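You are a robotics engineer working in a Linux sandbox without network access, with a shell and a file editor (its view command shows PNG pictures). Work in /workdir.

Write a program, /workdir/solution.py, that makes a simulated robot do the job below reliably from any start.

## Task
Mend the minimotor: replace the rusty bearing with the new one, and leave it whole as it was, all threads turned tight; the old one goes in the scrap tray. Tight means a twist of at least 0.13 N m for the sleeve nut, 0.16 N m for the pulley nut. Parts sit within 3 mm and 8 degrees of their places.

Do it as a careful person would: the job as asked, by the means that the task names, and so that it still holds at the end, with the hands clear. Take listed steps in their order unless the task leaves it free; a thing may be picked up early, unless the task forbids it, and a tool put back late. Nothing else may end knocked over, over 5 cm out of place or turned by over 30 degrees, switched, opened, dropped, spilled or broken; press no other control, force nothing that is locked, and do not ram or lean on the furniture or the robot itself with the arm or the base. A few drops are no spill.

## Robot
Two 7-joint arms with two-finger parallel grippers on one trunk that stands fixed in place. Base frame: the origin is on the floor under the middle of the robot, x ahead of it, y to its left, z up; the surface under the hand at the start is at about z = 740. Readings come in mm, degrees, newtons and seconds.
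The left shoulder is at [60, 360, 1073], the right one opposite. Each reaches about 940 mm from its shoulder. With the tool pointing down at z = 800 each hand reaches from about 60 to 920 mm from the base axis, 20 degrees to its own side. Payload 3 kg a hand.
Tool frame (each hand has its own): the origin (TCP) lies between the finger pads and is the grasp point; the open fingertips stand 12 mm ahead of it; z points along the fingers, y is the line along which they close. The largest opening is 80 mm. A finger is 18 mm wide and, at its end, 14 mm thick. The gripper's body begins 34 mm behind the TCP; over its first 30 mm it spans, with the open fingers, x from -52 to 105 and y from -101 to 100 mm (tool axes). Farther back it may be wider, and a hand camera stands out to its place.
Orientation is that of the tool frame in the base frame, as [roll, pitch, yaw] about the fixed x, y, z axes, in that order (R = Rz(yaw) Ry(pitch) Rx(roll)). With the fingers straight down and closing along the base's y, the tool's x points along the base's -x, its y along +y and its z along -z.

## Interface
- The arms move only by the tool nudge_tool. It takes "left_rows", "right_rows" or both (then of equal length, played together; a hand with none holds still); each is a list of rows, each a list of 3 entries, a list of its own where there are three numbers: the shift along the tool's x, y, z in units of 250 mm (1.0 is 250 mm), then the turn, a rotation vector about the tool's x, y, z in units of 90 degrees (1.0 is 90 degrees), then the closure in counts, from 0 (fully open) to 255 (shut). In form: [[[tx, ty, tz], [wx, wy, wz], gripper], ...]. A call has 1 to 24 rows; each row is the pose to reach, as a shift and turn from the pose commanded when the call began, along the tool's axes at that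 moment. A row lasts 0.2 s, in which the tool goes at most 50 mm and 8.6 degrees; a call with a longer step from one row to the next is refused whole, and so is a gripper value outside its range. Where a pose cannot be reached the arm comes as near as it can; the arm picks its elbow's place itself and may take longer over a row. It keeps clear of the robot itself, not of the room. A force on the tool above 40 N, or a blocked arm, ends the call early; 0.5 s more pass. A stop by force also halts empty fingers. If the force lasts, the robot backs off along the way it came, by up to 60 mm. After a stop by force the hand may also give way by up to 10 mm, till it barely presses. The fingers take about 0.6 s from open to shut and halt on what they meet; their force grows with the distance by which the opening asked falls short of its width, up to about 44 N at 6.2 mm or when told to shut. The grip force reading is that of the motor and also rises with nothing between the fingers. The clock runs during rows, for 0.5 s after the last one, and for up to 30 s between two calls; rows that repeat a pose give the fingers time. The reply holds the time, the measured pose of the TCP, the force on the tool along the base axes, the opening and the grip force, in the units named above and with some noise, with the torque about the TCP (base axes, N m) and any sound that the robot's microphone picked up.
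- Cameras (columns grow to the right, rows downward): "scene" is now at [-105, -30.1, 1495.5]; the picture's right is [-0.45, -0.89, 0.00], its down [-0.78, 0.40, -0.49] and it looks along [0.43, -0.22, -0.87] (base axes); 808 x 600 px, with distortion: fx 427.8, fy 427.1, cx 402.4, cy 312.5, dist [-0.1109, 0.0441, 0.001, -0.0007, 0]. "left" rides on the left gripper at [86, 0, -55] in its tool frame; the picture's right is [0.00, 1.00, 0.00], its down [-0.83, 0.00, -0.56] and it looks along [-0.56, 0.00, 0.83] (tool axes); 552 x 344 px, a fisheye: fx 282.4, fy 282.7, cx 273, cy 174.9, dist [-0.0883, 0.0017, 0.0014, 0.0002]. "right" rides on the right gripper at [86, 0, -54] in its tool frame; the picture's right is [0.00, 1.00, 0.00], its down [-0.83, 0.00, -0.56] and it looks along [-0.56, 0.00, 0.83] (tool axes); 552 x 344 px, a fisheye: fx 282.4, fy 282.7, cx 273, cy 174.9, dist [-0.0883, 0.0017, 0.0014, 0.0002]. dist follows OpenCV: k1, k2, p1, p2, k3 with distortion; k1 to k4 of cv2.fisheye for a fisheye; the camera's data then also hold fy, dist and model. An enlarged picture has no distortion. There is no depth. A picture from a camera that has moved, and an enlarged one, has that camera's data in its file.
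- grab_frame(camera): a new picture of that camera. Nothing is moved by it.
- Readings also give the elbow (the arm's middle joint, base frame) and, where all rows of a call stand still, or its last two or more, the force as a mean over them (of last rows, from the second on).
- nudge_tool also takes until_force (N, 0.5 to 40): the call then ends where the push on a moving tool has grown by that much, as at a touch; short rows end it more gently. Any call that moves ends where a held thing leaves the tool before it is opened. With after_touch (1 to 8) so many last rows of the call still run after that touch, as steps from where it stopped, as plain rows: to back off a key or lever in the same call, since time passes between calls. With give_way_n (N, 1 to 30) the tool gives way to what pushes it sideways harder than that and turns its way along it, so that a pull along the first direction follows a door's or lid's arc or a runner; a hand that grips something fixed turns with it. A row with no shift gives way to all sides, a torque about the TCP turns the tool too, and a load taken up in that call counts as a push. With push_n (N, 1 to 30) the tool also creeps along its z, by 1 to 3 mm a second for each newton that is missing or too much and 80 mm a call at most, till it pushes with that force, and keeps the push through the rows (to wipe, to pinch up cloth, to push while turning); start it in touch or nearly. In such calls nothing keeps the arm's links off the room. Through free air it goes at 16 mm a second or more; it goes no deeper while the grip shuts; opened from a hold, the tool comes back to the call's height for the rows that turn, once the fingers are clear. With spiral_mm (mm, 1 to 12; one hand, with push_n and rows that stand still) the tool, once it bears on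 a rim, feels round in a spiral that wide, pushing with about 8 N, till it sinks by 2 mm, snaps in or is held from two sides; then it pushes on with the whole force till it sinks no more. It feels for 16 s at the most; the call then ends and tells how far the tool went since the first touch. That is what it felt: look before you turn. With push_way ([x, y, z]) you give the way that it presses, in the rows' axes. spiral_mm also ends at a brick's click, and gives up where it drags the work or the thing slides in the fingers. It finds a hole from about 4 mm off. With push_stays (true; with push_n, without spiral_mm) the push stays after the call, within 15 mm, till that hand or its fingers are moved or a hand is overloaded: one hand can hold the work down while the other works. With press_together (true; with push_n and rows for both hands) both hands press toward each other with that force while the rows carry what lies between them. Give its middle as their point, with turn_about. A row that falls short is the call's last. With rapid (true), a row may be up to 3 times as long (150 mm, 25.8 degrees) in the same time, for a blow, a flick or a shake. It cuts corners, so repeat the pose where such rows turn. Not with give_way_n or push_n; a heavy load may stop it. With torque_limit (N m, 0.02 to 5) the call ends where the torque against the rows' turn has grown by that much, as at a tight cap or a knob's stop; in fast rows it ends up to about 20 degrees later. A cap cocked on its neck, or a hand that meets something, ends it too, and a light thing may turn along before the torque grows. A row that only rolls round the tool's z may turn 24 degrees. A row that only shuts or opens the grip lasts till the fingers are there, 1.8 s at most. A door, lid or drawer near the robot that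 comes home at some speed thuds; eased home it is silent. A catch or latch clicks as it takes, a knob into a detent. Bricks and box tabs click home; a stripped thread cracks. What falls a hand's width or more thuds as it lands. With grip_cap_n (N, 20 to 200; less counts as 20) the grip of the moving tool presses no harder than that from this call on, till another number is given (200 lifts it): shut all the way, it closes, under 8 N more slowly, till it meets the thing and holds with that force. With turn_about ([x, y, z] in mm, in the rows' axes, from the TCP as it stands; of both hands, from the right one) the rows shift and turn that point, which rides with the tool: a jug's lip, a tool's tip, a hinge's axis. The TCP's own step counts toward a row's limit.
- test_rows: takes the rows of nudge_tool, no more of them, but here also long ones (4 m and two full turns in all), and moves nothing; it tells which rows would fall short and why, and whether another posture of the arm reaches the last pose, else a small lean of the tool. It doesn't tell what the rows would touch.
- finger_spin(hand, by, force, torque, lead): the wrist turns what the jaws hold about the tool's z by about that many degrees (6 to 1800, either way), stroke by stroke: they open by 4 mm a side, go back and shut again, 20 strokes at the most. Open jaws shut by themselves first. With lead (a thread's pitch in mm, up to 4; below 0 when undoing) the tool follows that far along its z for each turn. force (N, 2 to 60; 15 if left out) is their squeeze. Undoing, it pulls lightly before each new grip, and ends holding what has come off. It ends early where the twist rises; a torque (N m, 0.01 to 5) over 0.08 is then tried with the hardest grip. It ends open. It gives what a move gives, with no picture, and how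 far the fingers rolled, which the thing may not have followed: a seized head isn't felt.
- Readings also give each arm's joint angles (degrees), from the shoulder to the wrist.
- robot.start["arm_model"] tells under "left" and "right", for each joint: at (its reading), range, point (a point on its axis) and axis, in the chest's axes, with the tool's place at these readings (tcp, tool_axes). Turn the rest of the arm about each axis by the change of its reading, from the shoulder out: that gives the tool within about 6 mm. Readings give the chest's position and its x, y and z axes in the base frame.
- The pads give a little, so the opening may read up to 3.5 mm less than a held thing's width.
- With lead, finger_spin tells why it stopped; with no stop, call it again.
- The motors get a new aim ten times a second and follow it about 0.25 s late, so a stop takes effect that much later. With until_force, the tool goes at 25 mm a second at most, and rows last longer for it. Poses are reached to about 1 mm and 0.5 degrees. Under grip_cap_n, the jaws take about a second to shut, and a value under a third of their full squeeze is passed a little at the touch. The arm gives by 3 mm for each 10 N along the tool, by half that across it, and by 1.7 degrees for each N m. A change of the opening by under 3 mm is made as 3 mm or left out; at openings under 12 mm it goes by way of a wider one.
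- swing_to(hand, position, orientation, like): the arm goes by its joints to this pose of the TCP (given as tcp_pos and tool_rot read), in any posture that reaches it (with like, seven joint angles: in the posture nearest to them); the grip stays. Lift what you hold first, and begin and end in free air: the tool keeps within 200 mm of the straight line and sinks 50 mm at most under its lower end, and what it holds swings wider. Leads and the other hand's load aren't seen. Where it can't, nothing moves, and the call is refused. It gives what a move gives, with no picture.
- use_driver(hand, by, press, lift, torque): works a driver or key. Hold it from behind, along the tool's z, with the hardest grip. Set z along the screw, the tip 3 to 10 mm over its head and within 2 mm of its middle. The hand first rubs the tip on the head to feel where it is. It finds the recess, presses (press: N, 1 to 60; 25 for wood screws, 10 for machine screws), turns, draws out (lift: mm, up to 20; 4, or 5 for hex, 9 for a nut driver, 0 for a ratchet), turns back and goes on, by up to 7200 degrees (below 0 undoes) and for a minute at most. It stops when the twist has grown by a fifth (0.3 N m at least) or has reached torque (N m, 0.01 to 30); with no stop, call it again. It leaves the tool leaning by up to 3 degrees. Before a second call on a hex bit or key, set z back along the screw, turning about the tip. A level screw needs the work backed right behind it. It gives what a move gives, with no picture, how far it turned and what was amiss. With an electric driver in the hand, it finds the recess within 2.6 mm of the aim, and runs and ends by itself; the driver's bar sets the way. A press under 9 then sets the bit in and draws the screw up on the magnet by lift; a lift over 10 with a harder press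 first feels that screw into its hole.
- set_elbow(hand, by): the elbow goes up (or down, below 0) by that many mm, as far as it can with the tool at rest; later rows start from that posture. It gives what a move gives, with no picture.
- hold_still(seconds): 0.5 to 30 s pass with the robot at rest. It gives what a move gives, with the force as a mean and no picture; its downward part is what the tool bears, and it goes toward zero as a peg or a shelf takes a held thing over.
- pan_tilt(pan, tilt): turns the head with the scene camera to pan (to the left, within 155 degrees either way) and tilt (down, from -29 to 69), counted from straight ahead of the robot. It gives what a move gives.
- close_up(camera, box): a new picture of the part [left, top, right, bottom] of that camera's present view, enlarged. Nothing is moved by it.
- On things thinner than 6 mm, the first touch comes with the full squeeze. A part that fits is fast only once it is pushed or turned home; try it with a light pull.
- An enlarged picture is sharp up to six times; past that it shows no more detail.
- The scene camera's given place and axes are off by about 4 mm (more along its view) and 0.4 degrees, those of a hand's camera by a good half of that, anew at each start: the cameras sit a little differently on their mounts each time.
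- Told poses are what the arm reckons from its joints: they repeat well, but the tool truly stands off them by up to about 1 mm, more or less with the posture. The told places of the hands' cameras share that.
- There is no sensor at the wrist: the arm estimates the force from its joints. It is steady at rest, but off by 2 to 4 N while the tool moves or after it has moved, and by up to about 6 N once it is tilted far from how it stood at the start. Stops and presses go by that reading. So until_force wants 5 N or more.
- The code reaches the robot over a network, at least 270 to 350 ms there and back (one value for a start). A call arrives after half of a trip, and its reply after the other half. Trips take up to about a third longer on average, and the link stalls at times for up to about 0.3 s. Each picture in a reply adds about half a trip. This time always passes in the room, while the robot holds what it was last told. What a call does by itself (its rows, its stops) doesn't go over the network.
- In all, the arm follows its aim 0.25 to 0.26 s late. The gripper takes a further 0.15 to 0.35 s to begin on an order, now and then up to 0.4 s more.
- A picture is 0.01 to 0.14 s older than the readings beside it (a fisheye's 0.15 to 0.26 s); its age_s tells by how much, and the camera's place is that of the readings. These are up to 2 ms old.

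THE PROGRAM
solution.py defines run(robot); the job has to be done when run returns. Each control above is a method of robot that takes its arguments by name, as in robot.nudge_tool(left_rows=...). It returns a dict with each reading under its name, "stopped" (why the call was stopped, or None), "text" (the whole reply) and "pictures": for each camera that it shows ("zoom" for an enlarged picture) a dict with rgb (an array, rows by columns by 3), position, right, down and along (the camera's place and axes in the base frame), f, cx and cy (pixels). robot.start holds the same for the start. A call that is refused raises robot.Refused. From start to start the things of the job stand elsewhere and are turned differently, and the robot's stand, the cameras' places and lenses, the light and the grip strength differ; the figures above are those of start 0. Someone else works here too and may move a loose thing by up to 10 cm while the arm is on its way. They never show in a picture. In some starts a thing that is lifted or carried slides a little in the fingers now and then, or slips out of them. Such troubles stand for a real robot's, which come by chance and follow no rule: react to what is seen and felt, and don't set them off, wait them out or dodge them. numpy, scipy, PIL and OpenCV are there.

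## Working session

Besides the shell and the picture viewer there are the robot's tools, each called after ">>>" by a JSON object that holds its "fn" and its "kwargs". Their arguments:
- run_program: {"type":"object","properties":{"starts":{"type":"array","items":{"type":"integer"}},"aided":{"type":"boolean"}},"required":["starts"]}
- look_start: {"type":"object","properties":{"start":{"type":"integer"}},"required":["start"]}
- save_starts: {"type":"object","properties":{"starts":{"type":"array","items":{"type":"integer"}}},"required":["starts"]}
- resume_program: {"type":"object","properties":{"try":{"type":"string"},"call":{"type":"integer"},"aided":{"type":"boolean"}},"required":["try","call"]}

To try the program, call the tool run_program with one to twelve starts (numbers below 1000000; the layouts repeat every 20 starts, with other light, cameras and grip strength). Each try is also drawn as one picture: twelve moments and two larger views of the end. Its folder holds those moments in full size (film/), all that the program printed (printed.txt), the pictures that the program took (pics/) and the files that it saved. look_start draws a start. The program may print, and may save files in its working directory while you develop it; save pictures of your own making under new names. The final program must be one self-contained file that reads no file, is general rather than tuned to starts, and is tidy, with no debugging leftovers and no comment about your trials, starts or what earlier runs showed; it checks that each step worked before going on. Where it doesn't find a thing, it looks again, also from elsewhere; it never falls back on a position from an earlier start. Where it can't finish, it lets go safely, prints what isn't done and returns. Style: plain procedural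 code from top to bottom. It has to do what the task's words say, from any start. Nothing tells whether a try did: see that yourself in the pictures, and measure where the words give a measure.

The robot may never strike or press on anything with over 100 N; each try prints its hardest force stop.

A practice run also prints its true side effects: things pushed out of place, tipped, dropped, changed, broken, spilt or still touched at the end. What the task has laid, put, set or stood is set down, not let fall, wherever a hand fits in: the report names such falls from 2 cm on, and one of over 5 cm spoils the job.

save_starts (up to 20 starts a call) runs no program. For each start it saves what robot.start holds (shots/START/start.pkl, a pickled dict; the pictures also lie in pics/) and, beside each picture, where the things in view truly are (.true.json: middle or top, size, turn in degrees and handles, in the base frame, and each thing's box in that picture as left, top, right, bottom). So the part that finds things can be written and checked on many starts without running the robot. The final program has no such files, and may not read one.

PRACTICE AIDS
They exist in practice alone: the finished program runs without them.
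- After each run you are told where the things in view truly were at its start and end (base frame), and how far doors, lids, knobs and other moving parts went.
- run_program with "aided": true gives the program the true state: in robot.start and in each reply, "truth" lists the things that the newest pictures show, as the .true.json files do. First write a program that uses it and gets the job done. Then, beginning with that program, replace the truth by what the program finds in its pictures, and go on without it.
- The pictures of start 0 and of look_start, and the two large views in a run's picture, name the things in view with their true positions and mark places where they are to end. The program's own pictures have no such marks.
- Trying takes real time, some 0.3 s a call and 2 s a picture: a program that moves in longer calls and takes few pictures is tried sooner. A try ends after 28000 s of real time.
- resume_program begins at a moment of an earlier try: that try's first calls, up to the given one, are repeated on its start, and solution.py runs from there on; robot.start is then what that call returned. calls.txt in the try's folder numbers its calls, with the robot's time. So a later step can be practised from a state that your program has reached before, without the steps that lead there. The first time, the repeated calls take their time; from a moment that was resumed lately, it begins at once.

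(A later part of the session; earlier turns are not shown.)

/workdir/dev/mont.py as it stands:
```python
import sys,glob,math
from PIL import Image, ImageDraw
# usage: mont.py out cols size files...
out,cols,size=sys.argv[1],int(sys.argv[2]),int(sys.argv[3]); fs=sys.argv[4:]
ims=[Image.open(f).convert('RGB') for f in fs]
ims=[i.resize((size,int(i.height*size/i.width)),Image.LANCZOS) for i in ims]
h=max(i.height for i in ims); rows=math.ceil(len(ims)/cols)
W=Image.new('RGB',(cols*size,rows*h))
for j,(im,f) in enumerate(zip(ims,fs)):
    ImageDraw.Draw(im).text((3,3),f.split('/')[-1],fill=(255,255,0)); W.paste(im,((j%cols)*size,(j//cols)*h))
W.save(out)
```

```bash
cd /workdir; n=$(grep -n "slipped out" runs/032_start34/log.txt | head -1 | cut -d: -f1); sed -n "$((n-26)),$((n+45))p" runs/032_start34/log.txt | sed -E 's/ J \[.*E \[[^]]*\]//; s/ +/ /g' | cut -c1-230
```

```text
 145 318.8 . l 4r [479.5, 336.8, 809.2] [180.0, -0.6, 90.1] F [1.5, 0.2, -1.9] M [-0.12, 0.31, -0.13] w 33.7 g 0.1 j7 -91.7 
 145 318.8 > check_place collar [479.98 336.39 757. 0.11 0. 0. ] 12
 145 318.8 > sight left collar [479.98 336.39 757. 0.11 0. 0. ]
 146 318.8 match m027 sight met 0.57 pose [479.95 336.88 756.58 0.11 0. -96.26] off [ -0.03 0.49 -0.42 0. 0. -96.26] cpu 0.0
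 146 318.8 < sight [479.95 336.88 757. 0.11 0. 0. ]
 146 318.8 < set_down True
 146 318.8 < park True
 146 318.8 ===== 4 take off the left sleeve nut
 146 318.8 > handle left sleeve nut
 146 318.8 > take left sleeve nut
 146 318.8 > go_over left sleeve nut
 146 318.8 > choose_grip left sleeve nut
 146 318.8 < choose_grip ([454.7 141.26 904.49 -29.89 0. ],18.70)
 147 320.8 . l 1r [479.5, 336.8, 809.2] [180.0, -0.6, 90.1] F [1.5, 0.1, -1.8] M [-0.12, 0.31, -0.13] w 28.8 g 0.1 j7 -91.7 
 148 323.0 . l 7r [479.9, 336.8, 987.2] [180.0, -0.5, 90.1] F [-0.2, -0.7, -0.3] M [0.04, 0.13, -0.16] w 28.8 g 0.1 j7 -82.3 
 149 325.7 . l 9r [455.1, 141.1, 986.6] [-179.8, -0.1, 150.1] F [0.0, 0.7, 0.4] M [-0.12, 0.1, -0.05] w 28.8 g 0.0 j7 -2.5 
 150 327.1 . l 3r [455.1, 142.0, 939.3] [179.9, 0.1, 150.0] F [-0.3, 0.1, 1.1] M [-0.1, 0.05, 0.02] w 28.8 g 0.0 j7 -1.8 
 150 327.1 > sight left left sleeve nut [454.7 141.26 868.99 0.11 0. 0. ]
 151 327.1 match m028 sight met 0.59 pose [ 449.81 141.81 869.05 0.11 0. -127.27] off [ -4.89 0.55 0.06 -0. 0. -127.27] cpu 0.0
 151 327.1 < sight [449.81 141.81 868.99 0.11 0. 0. ]
 151 327.1 < go_over [449.81 141.81 904.49 -29.89 0. ]
 152 329.1 . l 3r [449.9, 141.4, 929.8] [179.9, 0.2, 150.0] F [0.7, 0.2, 1.1] M [-0.05, 0.02, 0.01] w 28.8 g 0.1 j7 -1.3 
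 153 332.0 . l 10r {'until_force': 8} [450.0, 142.0, 904.4] [179.9, 0.1, 150.0] F [0.2, 0.1, 0.9] M [-0.1, 0.08, 0.09] w 28.8 g 0.1 j7 -0.8 
 154 333.4 . l 1r [449.5, 141.6, 904.3] [-179.8, -0.2, 150.2] F [-0.9, -1.6, 0.6] M [-0.01, 0.04, -0.07] w 18.8 g 43.7 j7 -0.9 
 155 335.2 . l 5r {'until_force': 30} [449.5, 141.6, 904.4] [-179.9, -0.2, 150.2] F [4.4, -3.0, -14.1] M [-0.01, -0.08, -0.07] w 18.8 g 43.6 j7 -0.7 
 156 336.8 . l 5r {'until_force': 15} [450.5, 141.4, 928.5] [179.9, 0.0, 150.2] F [0.4, 0.7, -0.9] M [-0.1, 0.03, 0.0] w 0.0 g 34.5 j7 -1.0 STOP stopped in row 5 (left hand): the held thing left the tool; the commanded pose is now
 156 336.8 ! take Lost the left sleeve nut slipped out
 156 336.8 PRINT the left sleeve nut slipped out; trying again
 157 338.3 . l 1r [450.2, 141.3, 928.7] [179.8, 0.0, 150.2] F [0.5, 0.7, -1.0] M [-0.14, 0.1, -0.02] w 29.0 g 0.1 j7 -0.9 
 158 339.9 . l 4r [450.1, 141.3, 963.3] [179.8, 0.0, 150.2] F [0.9, 0.7, -1.1] M [-0.04, 0.07, -0.02] w 29.0 g 0.1 j7 -1.6 
 158 339.9 > search left sleeve nut
 159 339.9 . test every row is in reach
 160 341.5 . l 2r [450.2, 141.7, 986.6] [179.8, 0.0, 150.2] F [0.4, 0.3, -0.1] M [0.0, 0.05, -0.05] w 29.0 g 0.1 j7 -2.0 
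 161 343.5 . l 6r [490.0, 75.0, 987.1] [-179.9, -34.0, 149.9] F [-1.0, 0.4, 0.7] M [-0.13, 0.22, -0.15] w 29.0 g 0.2 j7 4.9 
 162 345.4 . l 1r [490.0, 75.3, 987.1] [-179.9, -33.9, 150.0] F [-1.1, 0.4, 0.7] M [-0.13, 0.22, -0.15] w 79.9 g 0.0 j7 4.8 
 163 345.4 view m029 slant 0 rel [ 0. 0. 150.] []
 164 345.4 . test every row is in reach
 165 349.4 . l 8r [448.5, 142.2, 987.2] [-179.9, -6.1, 105.0] F [0.0, 0.0, -0.5] M [-0.05, 0.0, -0.01] w 79.9 g 0.1 j7 -42.4 
 166 349.4 view m030 slant 28 rel [ -5.4 45.82 142.37] []
 166 349.4 SIGHTING s030 left sleeve nut credit 0.58 pose [449.23 141.88 868.21 -0. 0. 0. ] middle [449.23 141.88 884.21] cpu 1.8
 166 349.4 < search [449.23 141.88 868.21 -0. 0. 0. ]
 166 349.4 > take left sleeve nut
 166 349.4 > go_over left sleeve nut
 166 349.4 > choose_grip left sleeve nut
 167 349.4 . test every row is in reach
 168 349.4 . test every row is in reach
 168 349.4 < choose_grip ([449.23 141.88 903.71 -59.89 0. ],18.70)
 169 353.3 . l 1r [448.6, 142.2, 987.2] [-179.8, -6.2, 105.1] F [0.1, 0.0, -0.6] M [-0.05, 0.0, -0.02] w 29.0 g 0.1 j7 -42.3 
 170 354.9 . l 4r [449.4, 141.5, 986.7] [179.9, 0.2, 120.0] F [-0.8, 0.6, -0.8] M [-0.17, 0.0, 0.07] w 29.0 g 0.0 j7 -32.6 
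 171 356.4 . l 3r [448.7, 141.4, 938.8] [179.9, 0.1, 120.0] F [0.3, 0.8, 0.4] M [-0.08, -0.02, -0.02] w 29.0 g 0.0 j7 -31.7 
 171 356.4 > sight left left sleeve nut [449.23 141.88 868.21 -0. 0. 0. ]
 172 356.4 match m031 sight met 0.49 pose [449.59 141.48 868.42 -0. 0. -13.87] off [ 0.36 -0.41 0.21 0. 0. -13.87] cpu 0.0
 172 356.4 < sight [449.59 141.48 868.21 -0. 0. 0. ]
 172 356.4 < go_over [449.59 141.48 903.71 -59.89 0. ]
 173 358.4 . l 3r [449.6, 141.6, 928.4] [179.9, 0.1, 119.9] F [1.2, -0.2, 1.0] M [0.07, 0.07, 0.06] w 29.0 g 0.0 j7 -31.5 
 174 361.2 . l 10r {'until_force': 8} [449.6, 141.6, 904.2] [-179.8, 0.0, 120.2] F [0.7, -0.8, -0.2] M [0.01, 0.12, 0.06] w 29.0 g 0.0 j7 -30.8 
 175 362.7 . l 1r [449.4, 141.5, 904.1] [-179.8, 0.0, 120.2] F [0.0, -1.5, -0.1] M [0.01, 0.14, 0.04] w 18.6 g 43.7 j7 -30.9 
 176 364.5 . l 5r {'until_force': 30} [449.4, 141.5, 904.1] [-179.8, -0.1, 120.2] F [4.8, -4.0, -15.5] M [-0.01, 0.03, 0.03] w 18.6 g 43.5 j7 -30.8 
 177 366.0 . l 5r {'until_force': 15} [449.4, 141.8, 928.5] [179.9, 0.1, 120.2] F [0.4, -0.7, -2.1] M [0.11, -0.04, -0.05] w 0.0 g 34.2 j7 -31.2 STOP stopped in row 5 (left hand): the held thing left the tool; the commanded pose i
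 177 366.0 ! take Lost the left sleeve nut slipped out
 177 366.0 PRINT the left sleeve nut slipped out; trying again
 178 367.5 . l 1r [449.6, 141.9, 928.8] [179.8, 0.1, 120.2] F [0.3, -0.5, -1.8] M [0.02, -0.04, -0.02] w 29.0 g 0.0 j7 -31.2 
 179 369.1 . l 4r [449.1, 142.2, 963.3] [179.8, 0.1, 120.2] F [1.0, -0.5, -1.1] M [0.06, 0.1, 0.07] w 29.0 g 0.1 j7 -31.9 
 179 369.1 > search left sleeve nut
 180 369.1 . test every row is in reach
 181 370.7 . l 2r [449.0, 141.7, 986.9] [-179.8, 0.1, 120.2] F [0.7, -0.7, -1.2] M [0.05, 0.03, -0.02] w 29.0 g 0.1 j7 -32.6 
 182 372.8 . l 6r [473.9, 61.3, 987.2] [179.9, -33.9, 120.2] F [-1.2, 1.1, 1.3] M [-0.08, 0.05, -0.26] w 29.0 g 0.1 j7 -13.1 
 183 374.5 . l 1r [474.0, 61.3, 987.2] [179.9, -33.9, 120.2] F [-1.2, 0.9, 1.4] M [-0.05, 0.04, -0.25] w 79.9 g 0.0 j7 -13.1 
 184 374.5 view m032 slant 0 rel [ 0. 0. 150.] []
 185 374.5 . test every row is in reach
 186 379.5 . l 13r [389.1, 60.1, 987.5] [179.7, -6.1, -150.0] F [1.2, 0.0, -1.1] M [0.03, 0.3, -0.06] w 79.9 g 0.1 j7 62.8 
 187 379.5 view m033 slant 28 rel [-68.4 -36.58 146.61] []
```

```bash
cd /workdir; for s in 31 33; do sed -n '/> search \(rusty\|new\)/,$p' runs/032_start$s/log.txt | grep -E "view m|SIGHT" | sed -E 's/ +/ /g; s/pose \[[^]]*\] //; s/cpu.*//' | cut -c1-110 | head -22; echo; done; sed -n '/===== 1 /,/===== 2 /p' runs/032_start34/log.txt | sed -E 's/ J \[.*E \[[^]]*\]//; s/ +/ /g' | cut -c1-200 | sed -n '8,40p'
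```

```text
 228 544.9 view m041 slant 0 rel [ 0. 0. 150.] []
 231 548.9 view m042 slant 28 rel [ -4.28 2.92 156.66] []
 231 548.9 SIGHTING s042 rusty bearing credit 0.20 middle [454.66 95.08 882.57] 
 234 555.5 view m043 slant 28 rel [ 17.79 -53.92 148.43] []
 234 555.5 SIGHTING s043 rusty bearing credit 0.09 middle [471.26 28.94 878.23] 
 237 559.6 view m044 slant 0 rel [ 0. 0. 120.] []
 240 563.9 view m045 slant 28 rel [ 0.41 -0.25 115.89] []
 240 563.9 SIGHTING s045 rusty bearing credit 0.24 middle [454.94 94.7 872.84] 
 243 570.5 view m046 slant 28 rel [-84.17 -11.19 116.19] []
 243 570.5 SIGHTING s046 rusty bearing credit 0.08 middle [329.82 76.46 775.09] 
 246 575.5 view m047 slant 0 rel [ 0. 0. 175.] []
 249 579.1 view m048 slant 28 rel [ -4.29 0.26 174.72] []
 249 579.1 SIGHTING s048 rusty bearing credit 0.07 middle [450. 94.77 933.36] 
 252 583.2 view m049 slant 0 rel [-70.14 69.86 0. ] []
 255 587.1 view m050 slant 28 rel [-133.16 -1.4 -8.93] []
 255 587.1 SIGHTING s050 rusty bearing credit 0.07 middle [322.4 94.65 777.46] 
 258 591.1 view m051 slant 28 rel [-132.41 37.93 -4.92] []
 258 591.1 SIGHTING s051 rusty bearing credit 0.06 middle [322.57 131.17 776.72] 
 261 596.3 view m052 slant 28 rel [-17.09 -8.88 1.77] []
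 261 596.3 SIGHTING s052 rusty bearing credit 0.00 middle [431.72 85. 763. ] 
 270 603.7 view m053 slant 0 rel [69.86 70.14 0. ] []
 273 607.8 view m054 slant 28 rel [-25.57 26.86 -0.64] []

 265 572.0 view m043 slant 0 rel [ -1.76 -267.12 0. ] []
 268 575.5 view m044 slant 28 rel [ -2.23 -264.11 8.97] []
 268 575.5 SIGHTING s044 new bearing credit 0.00 middle [452.34 -69.04 767. ] 
 271 579.9 view m045 slant 0 rel [ -69.68 -210.11 0. ] []
 274 583.5 view m046 slant 0 rel [ 70.32 -209.89 0. ] []
 277 587.4 view m047 slant 0 rel [ -69.46 -350.11 0. ] []
 280 590.7 view m048 slant 28 rel [-138.35 -310.93 0.18] []
 280 590.7 SIGHTING s048 new bearing credit 0.05 middle [ 321.38 -116.95 778.94] 
 283 595.8 view m049 slant 0 rel [ 70.54 -349.89 0. ] []
 286 599.3 view m050 slant 28 rel [ -5.05 -261.42 4.49] []
 286 599.3 SIGHTING s050 new bearing credit 0.00 middle [452.58 -69.74 767. ] 
 289 603.9 view m051 slant 0 rel [ 170.32 -209.74 0. ] []
 292 608.0 view m052 slant 28 rel [ 256.68 -249.25 -0.86] []
 292 608.0 SIGHTING s052 new bearing credit 0.06 middle [714.11 -53.33 764.08] 
 295 612.1 view m053 slant 28 rel [ 265.96 -200.81 -5.21] []
 295 612.1 SIGHTING s053 new bearing credit 0.06 middle [722.13 -5.28 760.6 ] 
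 298 616.1 view m054 slant 28 rel [ 250.68 -289.63 -2.51] []
 298 616.1 SIGHTING s054 new bearing credit 0.03 middle [699.26 -92.37 759.96] 
 301 620.5 view m055 slant 28 rel [ 213.88 -285.7 -3.36] []
 301 620.5 SIGHTING s055 new bearing credit 0.02 middle [666.86 -89.94 768.79] 
 304 624.6 view m056 slant 0 rel [ 170.54 -349.74 0. ] []

 44 78.5 . l 17r [455.0, 95.9, 987.4] [-179.9, -0.1, -149.7] F [0.7, 1.3, 0.8] M [-0.21, 0.06, 0.04] w 37.0 g 0.3 j7 61.7 
 45 79.7 . l 2r [455.1, 95.5, 973.7] [-179.9, -0.1, -149.8] F [0.5, 0.7, 0.9] M [-0.07, 0.13, 0.04] w 37.0 g 0.0 j7 62.1 
 45 79.7 > sight left pulley nut [454.79 96.26 923.99 0.11 0. 0. ]
 46 79.7 match m019 sight met 0.80 pose [454.6 96.11 924.2 0.11 0. 53.54] off [-0.19 -0.15 0.21 -0. 0. 53.54] cpu 0.0
 46 79.7 < sight [454.6 96.11 923.99 0.11 0. 0. ]
 46 79.7 < go_over [454.6 96.11 938.99 30.11 0. ]
 47 81.5 . l 2r [454.5, 96.1, 963.7] [-179.9, -0.1, -149.8] F [0.8, 0.4, 1.0] M [0.02, 0.06, 0.04] w 37.0 g 0.1 j7 62.4 
 48 84.4 . l 10r {'until_force': 8} [454.7, 95.9, 939.3] [-179.9, -0.1, -149.8] F [0.7, -0.2, 1.7] M [-0.03, 0.26, -0.04] w 37.0 g 0.1 j7 63.5 
 48 84.4 > unscrew pulley nut
 49 87.2 . l 10r [454.6, 96.0, 939.1] [179.9, -0.2, -30.2] F [0.7, 0.1, 0.9] M [-0.07, 0.04, 0.08] w 37.0 g 0.0 j7 -176.8 
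 50 93.3 . l 22r [454.9, 96.0, 939.8] [179.9, -0.1, -30.3] F [1.1, -0.5, -0.1] M [-0.02, 0.1, -0.01] w 37.5 g 0.3 j7 -176.9 
 51 99.2 . l 22r [455.0, 95.8, 940.6] [179.8, 0.0, -30.4] F [0.3, 0.2, -0.4] M [-0.05, 0.1, -0.01] w 37.5 g 0.1 j7 -177.2 
 52 105.2 . l 22r [454.5, 95.9, 941.4] [-179.9, -0.2, -30.6] F [-0.8, 0.4, -0.2] M [-0.06, -0.09, -0.09] w 37.5 g 0.0 j7 -177.0 
 53 111.3 . l 22r [454.7, 95.7, 942.3] [-179.9, -0.1, -30.5] F [0.4, 0.2, 0.8] M [-0.02, 0.05, 0.07] w 37.5 g 0.2 j7 -176.8 
 54 117.2 . l 22r [454.9, 96.5, 942.6] [179.9, -0.3, -30.4] F [1.3, 0.1, -0.1] M [0.03, 0.19, -0.09] w 37.5 g 0.1 j7 -177.1 
 55 123.2 . l 22r [455.0, 96.2, 943.4] [180.0, -0.1, -30.4] F [1.2, -0.6, 0.2] M [-0.05, 0.19, 0.03] w 37.5 g 0.0 j7 -176.9 
 56 129.1 . l 22r [455.1, 96.4, 945.0] [179.8, -0.1, -30.6] F [-0.4, 0.0, 0.3] M [-0.07, -0.21, -0.05] w 37.5 g 0.2 j7 -177.6 
 57 135.2 . l 22r [454.6, 96.0, 945.4] [-180.0, -0.4, -30.4] F [1.3, 0.2, -0.2] M [-0.07, 0.16, -0.05] w 37.5 g 0.1 j7 -177.1 
 58 141.2 . l 22r [454.4, 95.5, 946.4] [-180.0, -0.3, -30.5] F [0.9, 0.0, -0.3] M [-0.03, 0.18, -0.05] w 37.5 g 0.0 j7 -177.0 
 59 147.1 . l 22r [454.6, 96.3, 946.6] [-179.9, 0.0, -30.4] F [-0.6, 0.0, -0.6] M [-0.02, -0.08, 0.01] w 37.7 g 0.1 j7 -176.9 
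 60 149.9 . l 10r [454.7, 96.4, 946.9] [-180.0, 0.3, -149.4] F [-1.0, 0.3, -0.2] M [-0.08, -0.13, -0.07] w 37.7 g 0.0 j7 64.1 
 61 151.2 . l 2r [454.7, 96.2, 946.8] [179.8, -0.2, -150.5] F [-0.9, 0.4, -0.5] M [-0.06, -0.02, -0.09] w 37.7 g 0.1 j7 62.6 
 62 152.7 . l 1r [454.8, 95.9, 946.9] [179.8, -0.2, -150.5] F [-0.3, -1.0, -0.5] M [-0.08, -0.02, -0.04] w 26.5 g 44.3 j7 62.6 
 63 155.1 . l 6r {'until_force': 6} [454.9, 95.2, 955.0] [180.0, 0.2, -149.9] F [-0.1, 0.6, -1.3] M [-0.1, -0.01, -0.04] w 26.0 g 44.2 j7 63.2 STOP stopped in row 6 (left hand): the force on the tool 
 64 156.5 . l 1r [454.9, 95.2, 955.0] [180.0, 0.2, -149.9] F [-0.1, 0.7, -1.2] M [-0.09, 0.01, -0.04] w 37.1 g 0.0 j7 63.2 
 65 158.2 . l 4r [455.1, 96.4, 946.6] [180.0, 0.2, -149.9] F [-0.2, 0.4, 0.3] M [-0.13, -0.07, 0.08] w 37.1 g 0.0 j7 63.4 
 66 161.1 . l 10r [454.3, 95.9, 946.6] [-180.0, -0.3, -30.4] F [0.4, -0.2, -0.5] M [-0.03, -0.03, -0.03] w 37.1 g 0.1 j7 -177.1 
 67 167.1 . l 22r [454.9, 95.5, 947.4] [-179.8, -0.1, -30.5] F [0.7, -0.1, 0.1] M [-0.02, 0.22, -0.06] w 37.7 g 0.0 j7 -176.9 
 68 173.0 . l 22r [454.2, 96.5, 948.7] [179.9, -0.3, -30.4] F [0.5, 0.7, -0.4] M [-0.03, 0.07, 0.01] w 37.7 g 0.0 j7 -177.3 
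 69 175.8 . l 10r [454.6, 96.2, 948.7] [-179.9, -0.1, -149.5] F [0.2, 1.1, -0.7] M [-0.18, -0.03, 0.01] w 37.7 g 0.0 j7 63.5 
 70 177.1 . l 2r [454.8, 96.3, 947.2] [-180.0, -0.1, -150.1] F [0.4, 1.1, -0.4] M [-0.12, -0.01, 0.14] w 37.7 g 0.2 j7 62.9 
 71 178.6 . l 1r [455.0, 95.9, 947.4] [-179.9, -0.1, -149.6] F [1.5, -1.1, -0.3] M [-0.12, 0.0, 0.16] w 26.5 g 44.0 j7 63.5 
 72 180.1 . l 6r {'until_force': 6} [455.0, 95.9, 947.4] [180.0, -0.1, -149.5] F [0.7, 0.2, -0.3] M [-0.11, 0.01, 0.18] w 26.5 g 43.9 j7 63.5 STOP stopped in row 3 (left hand): the force on the tool c
```

```bash
cd /workdir; sed -n '/===== 1 /,/===== 4 /p' runs/032_start34/log.txt | sed -E 's/ J \[.*E \[[^]]*\]//; s/ +/ /g; s/STOP.*/STOP/' | cut -c1-170 | sed -n '41,200p' | grep -E "match|[0-9]r .*(until|STOP)|22r|>" | grep -v "> sight\|> choose\|> go_over" | head -50; python3 dev/mont.py view/a.png 3 480 runs/032_start31/s042_041.jpg runs/032_start31/s045_044.jpg runs/032_start31/s045_045.jpg runs/032_start33/m046.jpg runs/032_start33/m045.jpg runs/032_start33/m051.jpg
```

```text
 76 191.5 . l 22r [454.1, 95.8, 947.6] [-179.8, -0.2, -30.2] F [1.0, 0.3, -0.3] M [-0.12, 0.12, -0.01] w 37.4 g 0.0 j7 -176.6 
 77 197.3 . l 22r [454.0, 96.2, 948.8] [-179.9, -0.1, -30.2] F [0.6, -0.7, -0.6] M [0.05, 0.09, 0.02] w 37.8 g 0.1 j7 -176.7 
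 81 204.1 . l 6r {'until_force': 6} [454.4, 96.0, 946.7] [-179.9, -0.4, -149.9] F [1.0, 1.1, -0.3] M [-0.08, 0.19, 0.02] w 26.7 g 43.5 j7 62.8 STOP
 85 215.7 . l 22r [454.6, 95.6, 947.7] [-179.8, -0.2, -30.4] F [0.2, 0.3, -0.6] M [-0.17, 0.1, 0.04] w 37.8 g 0.0 j7 -176.7 
 86 221.8 . l 22r [455.1, 95.4, 948.1] [-179.6, -0.1, -30.4] F [1.7, -0.7, 0.2] M [-0.02, 0.19, -0.05] w 37.8 g 0.0 j7 -176.5 
 90 229.4 . l 6r {'until_force': 6} [454.6, 96.3, 953.8] [-179.7, 0.0, -149.8] F [0.6, 0.3, -1.2] M [-0.04, 0.17, -0.05] w 26.9 g 44.1 j7 62.9 
 91 230.8 . l 3r {'until_force': 15} [454.5, 96.4, 961.8] [-179.7, 0.0, -149.8] F [0.8, 0.4, -1.7] M [-0.13, -0.02, -0.09] w 26.9 g 43.5 j7 62.6 
 91 230.8 > park pulley nut
 93 230.8 > set_down pulley nut [554.54 346.57 772.21 30.11 0.1 ]
 95 238.3 > measure_grip left
 96 238.3 match m020 measure_grip met 0.82 pose [ 553.87 347.82 772.82 0.01 0.22 -165.19] off [ 0.33 1.28 -0.57 -0. -0.09 -33.73] cpu 0.0
 99 243.8 . l 12r {'until_force': 6} [554.5, 345.5, 772.8] [180.0, -0.3, -149.9] F [0.1, 0.2, -0.4] M [-0.18, -0.07, 0.11] w 26.9 g 43.8 j7 32.2 
 101 246.8 > check_place pulley nut [554.59 346.66 757. 0.01 0. 0. ] 12
 102 246.8 match m021 sight met 0.83 pose [554.54 346.49 756.6 0.01 0. 22.71] off [-0.04 -0.17 -0.4 0. 0. 22.71] cpu 0.0
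 102 246.8 > handle pulley
 102 246.8 > take pulley
 107 254.7 match m022 sight met 0.56 pose [ 455.52 96.91 899.09 0.11 0. -125.14] off [ 0.73 0.65 0.1 -0. 0. -125.14] cpu 0.0
 109 259.3 . l 10r {'until_force': 8} [456.0, 97.3, 927.0] [179.9, 0.3, -179.9] F [0.3, 0.3, 1.1] M [-0.03, -0.02, 0.09] w 37.0 g 0.1 j7 34.3 
 111 262.6 . l 5r {'until_force': 30} [456.2, 96.6, 931.8] [179.9, 0.3, -179.9] F [-0.1, -0.3, -3.2] M [0.02, 0.13, 0.01] w 27.4 g 43.7 j7 34.2 
 112 264.7 . l 6r {'until_force': 15} [456.3, 96.8, 955.2] [179.9, 0.3, -179.9] F [0.6, 0.1, -2.9] M [-0.01, 0.09, 0.04] w 27.4 g 44.0 j7 33.2 
 112 264.7 > park pulley
 114 264.7 > set_down pulley [419.74 376.14 785.21 -6.04 -0.3 ]
 117 273.6 > measure_grip left
 118 273.6 match m023 measure_grip met 0.63 pose [418.74 376.73 773.08 0.25 0.46 89.04] off [ 0.16 0.88 0.09 0. 0.36 94.94] cpu 0.0
 121 279.3 . l 12r {'until_force': 6} [419.7, 374.7, 784.9] [180.0, 0.2, 173.3] F [1.1, -0.6, 0.1] M [0.05, 0.18, -0.03] w 27.4 g 43.7 j7 -13.4 STOP
 123 282.3 > check_place pulley [419.36 375.73 757. -0.05 0. 0. ] 12
 124 282.3 match m024 sight met 0.69 pose [ 418.91 375.91 756.88 -0.05 0. -176.3 ] off [ -0.44 0.18 -0.12 -0. 0. -176.3 ] cpu 0.1
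 124 282.3 > handle collar
 124 282.3 > take collar
 129 291.0 match m025 sight met 0.53 pose [455.21 96.75 887.02 0.11 0. 93.76] off [ 0.43 0.49 0.03 -0. 0. 93.76] cpu 0.1
 131 295.9 . l 10r {'until_force': 8} [455.7, 96.9, 904.1] [179.9, 0.0, 90.1] F [-0.3, -0.2, 1.2] M [-0.04, 0.01, 0.07] w 33.5 g 0.1 j7 -55.8 
 133 299.2 . l 5r {'until_force': 30} [455.5, 97.0, 910.2] [179.9, 0.0, 90.1] F [-0.1, -0.3, -1.4] M [-0.05, 0.09, -0.02] w 22.8 g 43.9 j7 -55.9 
 134 301.7 . l 8r {'until_force': 15} [455.4, 97.1, 942.7] [179.9, 0.0, 90.1] F [1.0, 0.5, -2.4] M [-0.09, 0.06, -0.09] w 22.8 g 44.2 j7 -56.3 
 134 301.7 > park collar
 136 301.7 > set_down collar [479.34 336.35 774.11 -89.89 -0. ]
 139 310.2 > measure_grip left
 140 310.2 match m026 measure_grip met 0.75 pose [478.56 335.73 773.08 0.01 0.59 73.92] off [ -0.44 -0.46 -0.51 0. 0.49 163.92] cpu 0.0
 143 315.6 . l 12r {'until_force': 6} [480.4, 336.7, 775.0] [180.0, -0.6, 90.1] F [1.1, 0.1, 0.4] M [-0.07, 0.04, 0.02] w 22.8 g 43.0 j7 -94.8 
 145 318.8 > check_place collar [479.98 336.39 757. 0.11 0. 0. ] 12
 146 318.8 match m027 sight met 0.57 pose [479.95 336.88 756.58 0.11 0. -96.26] off [ -0.03 0.49 -0.42 0. 0. -96.26] cpu 0.0
```

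View /workdir/view/a.png

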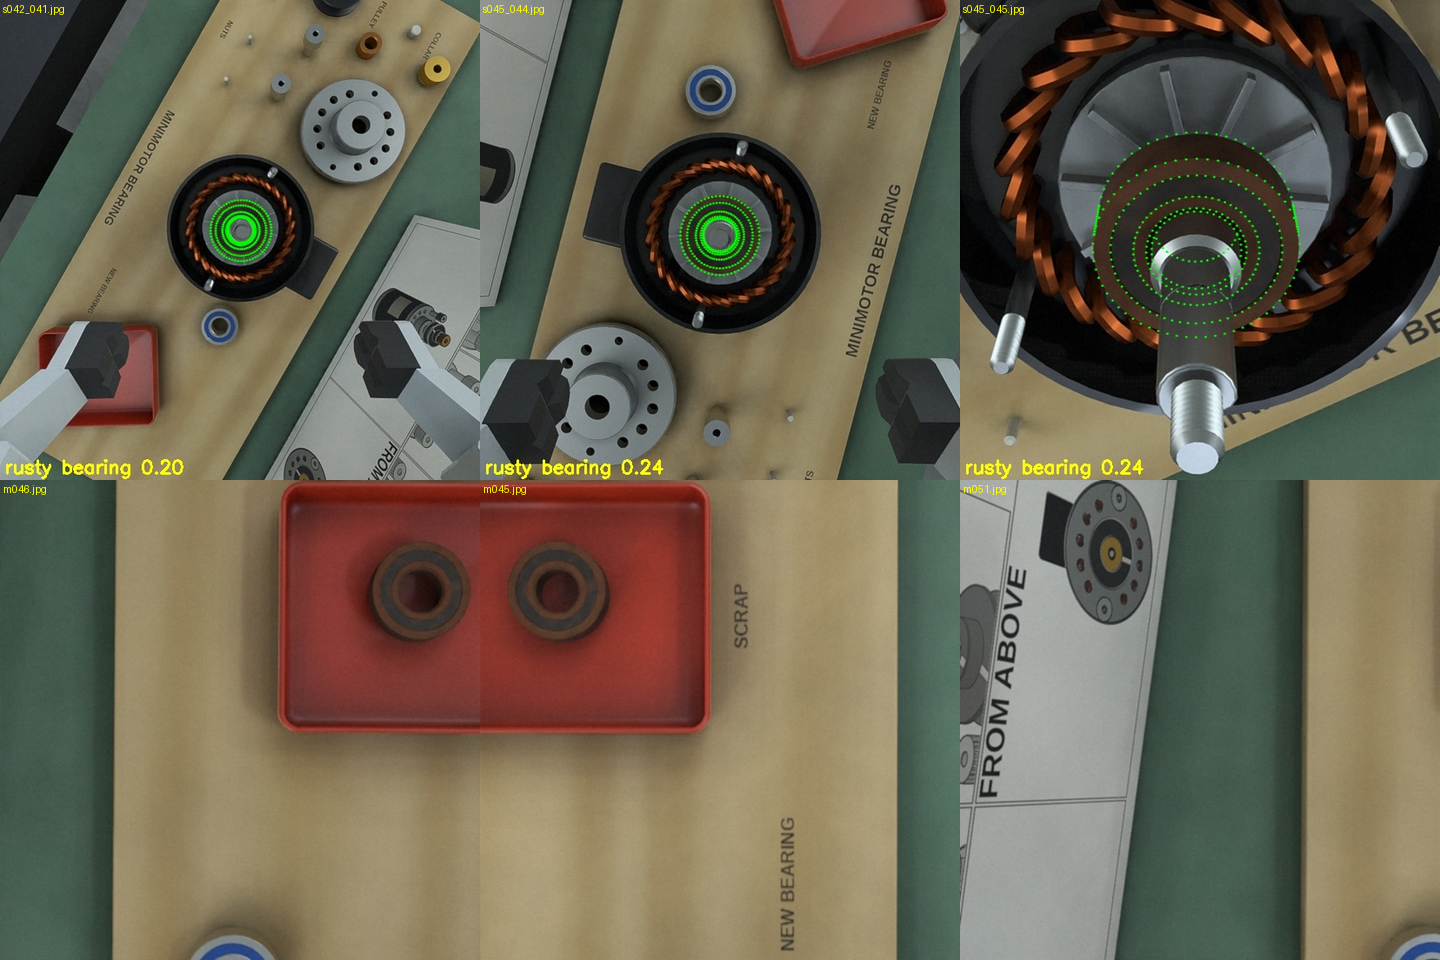

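```bash
cd /workdir; ls runs/032_start33/film | tr '\n' ' '; grep -E "=====|SIGHTING|< search" runs/032_start35/log.txt | sed -E 's/ +/ /g' | awk '/=====/{if(n)print "   sightings:",n; n=0; print; next} /SIGHTING/{n++; next} {print}' | cut -c1-120; sed -n '/put back the right sleeve/,/put back the left sleeve/p' runs/032_start35/log.txt | sed -E 's/ J \[.*E \[[^]]*\]//; s/ +/ /g; s/STOP.*/STOP/' | sed -n '/> seat/,$p' | cut -c1-150 | grep -v " 1r \| 2r " | head -48
```

```text
00_0s.png 01_23s.png 02_51s.png 03_85s.png 04_112s.png 05_157s.png 06_198s.png 07_250s.png 08_315s.png 09_419s.png 10_519s.png 11_634s.png  0 0.0 ===== 0 find the motor
 41 71.0 ===== 1 take off the pulley nut
 74 172.8 ===== 2 take off the pulley
 96 208.3 ===== 3 take off the collar
 118 245.4 ===== 4 take off the left sleeve nut
 153 356.3 ===== 5 take off the right sleeve nut
 187 466.8 ===== 6 take off the end shield
 209 505.3 ===== 7 look at the rusty bearing
 214 516.6 ===== 8 scrap the rusty bearing
 251 556.6 ===== 9 press on the new bearing
 269 583.8 < search [ 441.54 -113.4 757. -108.51 0. 0. ]
   sightings: 3
 312 661.7 ===== 10 look at the new bearing
 317 673.5 ===== 11 put back the end shield
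 338 711.2 ===== 12 put back the right sleeve nut
 355 735.6 < search [470.43 143.05 762.39 -45.09 79. -44.98]
 381 784.0 < search [465.63 147.03 761.55 131.08 79.09 -45.59]
 400 819.5 < search [459.89 154.01 762.26 133.63 79.49 -43.29]
 552 920.4 < search [345.02 314.19 765.88 105.95 90. 105.95]
   sightings: 9
 635 1105.5 ===== 13 put back the left sleeve nut
 690 1241.7 ===== 14 put back the collar
 704 1261.2 < search [476.03 300.92 757. -0. 0. 0. ]
   sightings: 1
 727 1303.0 ===== 15 put back the pulley
 749 1340.7 ===== 16 put back the pulley nut
 598 998.3 > seat left [456.16 -1.72 874.02 0.73 0. 0. ] 885.02
 599 1000.4 . l 3r [456.3, -1.5, 925.2] [-180.0, 0.6, 151.0] F [-1.3, -1.4, 0.7] M [0.28, -0.11, -0.07] w 18.9 g 38.4 j7 -29.3 
 600 1003.2 . l 11r {'until_force': 6} [456.5, -1.8, 909.4] [179.9, -0.1, 150.5] F [-1.9, -2.2, 0.6] M [0.38, -0.19, 0.18] w 18.9 g 38.8 j7 -30.1 STOP
 600 1003.2 < seat 
 600 1003.2 > screw_on right sleeve nut
 601 1006.5 . l 11r [455.6, -1.9, 909.4] [179.8, 0.2, 150.9] F [-0.5, -0.3, -1.2] M [0.33, 0.02, 0.03] w 29.6 g 0.1 j7 -29.7 
 603 1015.1 . l 24r [456.4, -1.5, 908.5] [179.8, 0.1, 150.9] F [-2.0, -0.5, -1.9] M [0.24, -0.33, -0.08] w 29.6 g 0.1 j7 -29.9 
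 604 1022.8 . l 24r [456.2, -1.3, 908.3] [179.7, 0.0, 150.9] F [-0.9, -2.0, -0.5] M [0.41, -0.15, -0.12] w 29.6 g 0.0 j7 -30.0 
 605 1030.2 . l 24r [456.0, -1.6, 907.9] [179.7, 0.0, 150.9] F [-0.5, -0.5, -1.9] M [0.31, -0.15, -0.05] w 29.6 g 0.0 j7 -30.0 
 606 1037.7 . l 24r [456.3, -1.7, 907.5] [179.8, 0.1, 151.3] F [-1.9, -1.3, -1.0] M [0.27, -0.13, -0.05] w 29.6 g 0.0 j7 -29.7 
 607 1045.3 . l 24r [456.0, -1.3, 906.9] [179.8, 0.1, 151.0] F [-0.9, -1.3, -1.7] M [0.57, -0.1, 0.07] w 29.6 g 0.1 j7 -30.1 
 608 1052.6 . l 24r [456.7, -0.9, 906.3] [180.0, -0.2, 150.9] F [-0.8, -1.6, -1.0] M [0.33, -0.17, 0.09] w 29.6 g 0.0 j7 -30.5 
 609 1060.0 . l 24r [456.3, -1.3, 905.9] [179.9, -0.2, 151.2] F [-1.0, -0.3, -0.8] M [0.23, -0.22, -0.02] w 29.6 g 0.1 j7 -30.3 
 610 1067.7 . l 24r [456.0, -1.2, 905.6] [179.9, 0.1, 150.9] F [-2.1, -0.9, -0.2] M [0.14, -0.27, -0.13] w 29.6 g 0.0 j7 -30.6 
 613 1073.0 . l 8r [455.0, -1.5, 904.1] [-180.0, 0.0, 29.9] F [-6.4, 3.7, 0.2] M [0.06, -0.29, -0.01] w 18.9 g 38.1 j7 -147.4 
 614 1076.0 . l 7r [456.7, -2.4, 903.7] [-180.0, 0.0, 151.1] F [-2.6, 1.0, -0.6] M [0.14, -0.3, 0.05] w 29.6 g 0.0 j7 -30.5 
 617 1080.2 . l 3r [456.1, -2.4, 903.7] [180.0, -0.1, 105.9] F [-3.0, -1.7, -1.3] M [0.34, -0.31, 0.22] w 18.9 g 38.3 j7 -74.5 
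 618 1082.0 . l 3r [455.9, -2.2, 904.0] [-180.0, 0.0, 150.7] F [-1.3, 1.4, 1.7] M [0.05, -0.13, -0.14] w 28.9 g 0.1 j7 -30.8 
 621 1086.3 . l 6r {'torque_limit': 0.17} [456.3, -1.7, 905.1] [179.9, 0.0, 141.1] F [-1.2, 0.8, 0.0] M [0.23, -0.03, -0.13] w 18.9 g 38.1 j7 -40.0 ST
 622 1087.7 . l 3r [456.3, -1.9, 905.1] [180.0, 0.0, 129.6] F [-2.4, -0.9, -0.7] M [0.3, -0.3, 0.2] w 18.9 g 37.5 j7 -51.3 
 626 1093.6 . l 6r {'torque_limit': 0.17} [456.4, -1.6, 904.2] [-180.0, -0.1, 140.5] F [-0.7, -0.2, 1.7] M [0.33, -0.17, -0.15] w 18.9 g 38.1 j7 -40.5
 627 1095.1 . l 3r [456.3, -1.8, 904.2] [180.0, -0.1, 129.3] F [-1.4, -0.9, 1.4] M [0.27, -0.12, 0.32] w 18.9 g 38.2 j7 -51.6 
 631 1100.7 . l 6r {'torque_limit': 0.17} [456.3, -1.4, 904.2] [180.0, -0.2, 146.5] F [-1.3, -0.8, -0.3] M [0.36, -0.31, -0.1] w 18.9 g 38.1 j7 -34.6 
 632 1102.2 . l 3r [456.2, -1.5, 904.2] [180.0, -0.2, 135.0] F [-0.9, -0.6, -0.5] M [0.0, -0.17, 0.3] w 18.9 g 38.8 j7 -45.9 
 634 1105.5 . l 4r [455.9, -1.2, 939.2] [180.0, -0.2, 150.3] F [-0.6, -1.2, -2.7] M [0.22, -0.1, -0.07] w 29.6 g 0.1 j7 -30.0 
 634 1105.5 > check_place right sleeve nut [456.31 -1.85 869.02 0.73 0. 0. ] 2.50
 634 1105.5 > sight left right sleeve nut [456.31 -1.85 869.02 0.73 0. 0. ]
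 635 1105.5 match m087 sight met 0.70 pose [456.5 -1.82 868.94 0.73 0. -78.09] off [ 0.19 0.03 -0.08 0. 0. -78.09] cpu 0.1
 635 1105.5 < sight [456.5 -1.82 869.02 0.73 0. 0. ]
 635 1105.5 < fit True
 635 1105.5 ===== 13 put back the left sleeve nut
```

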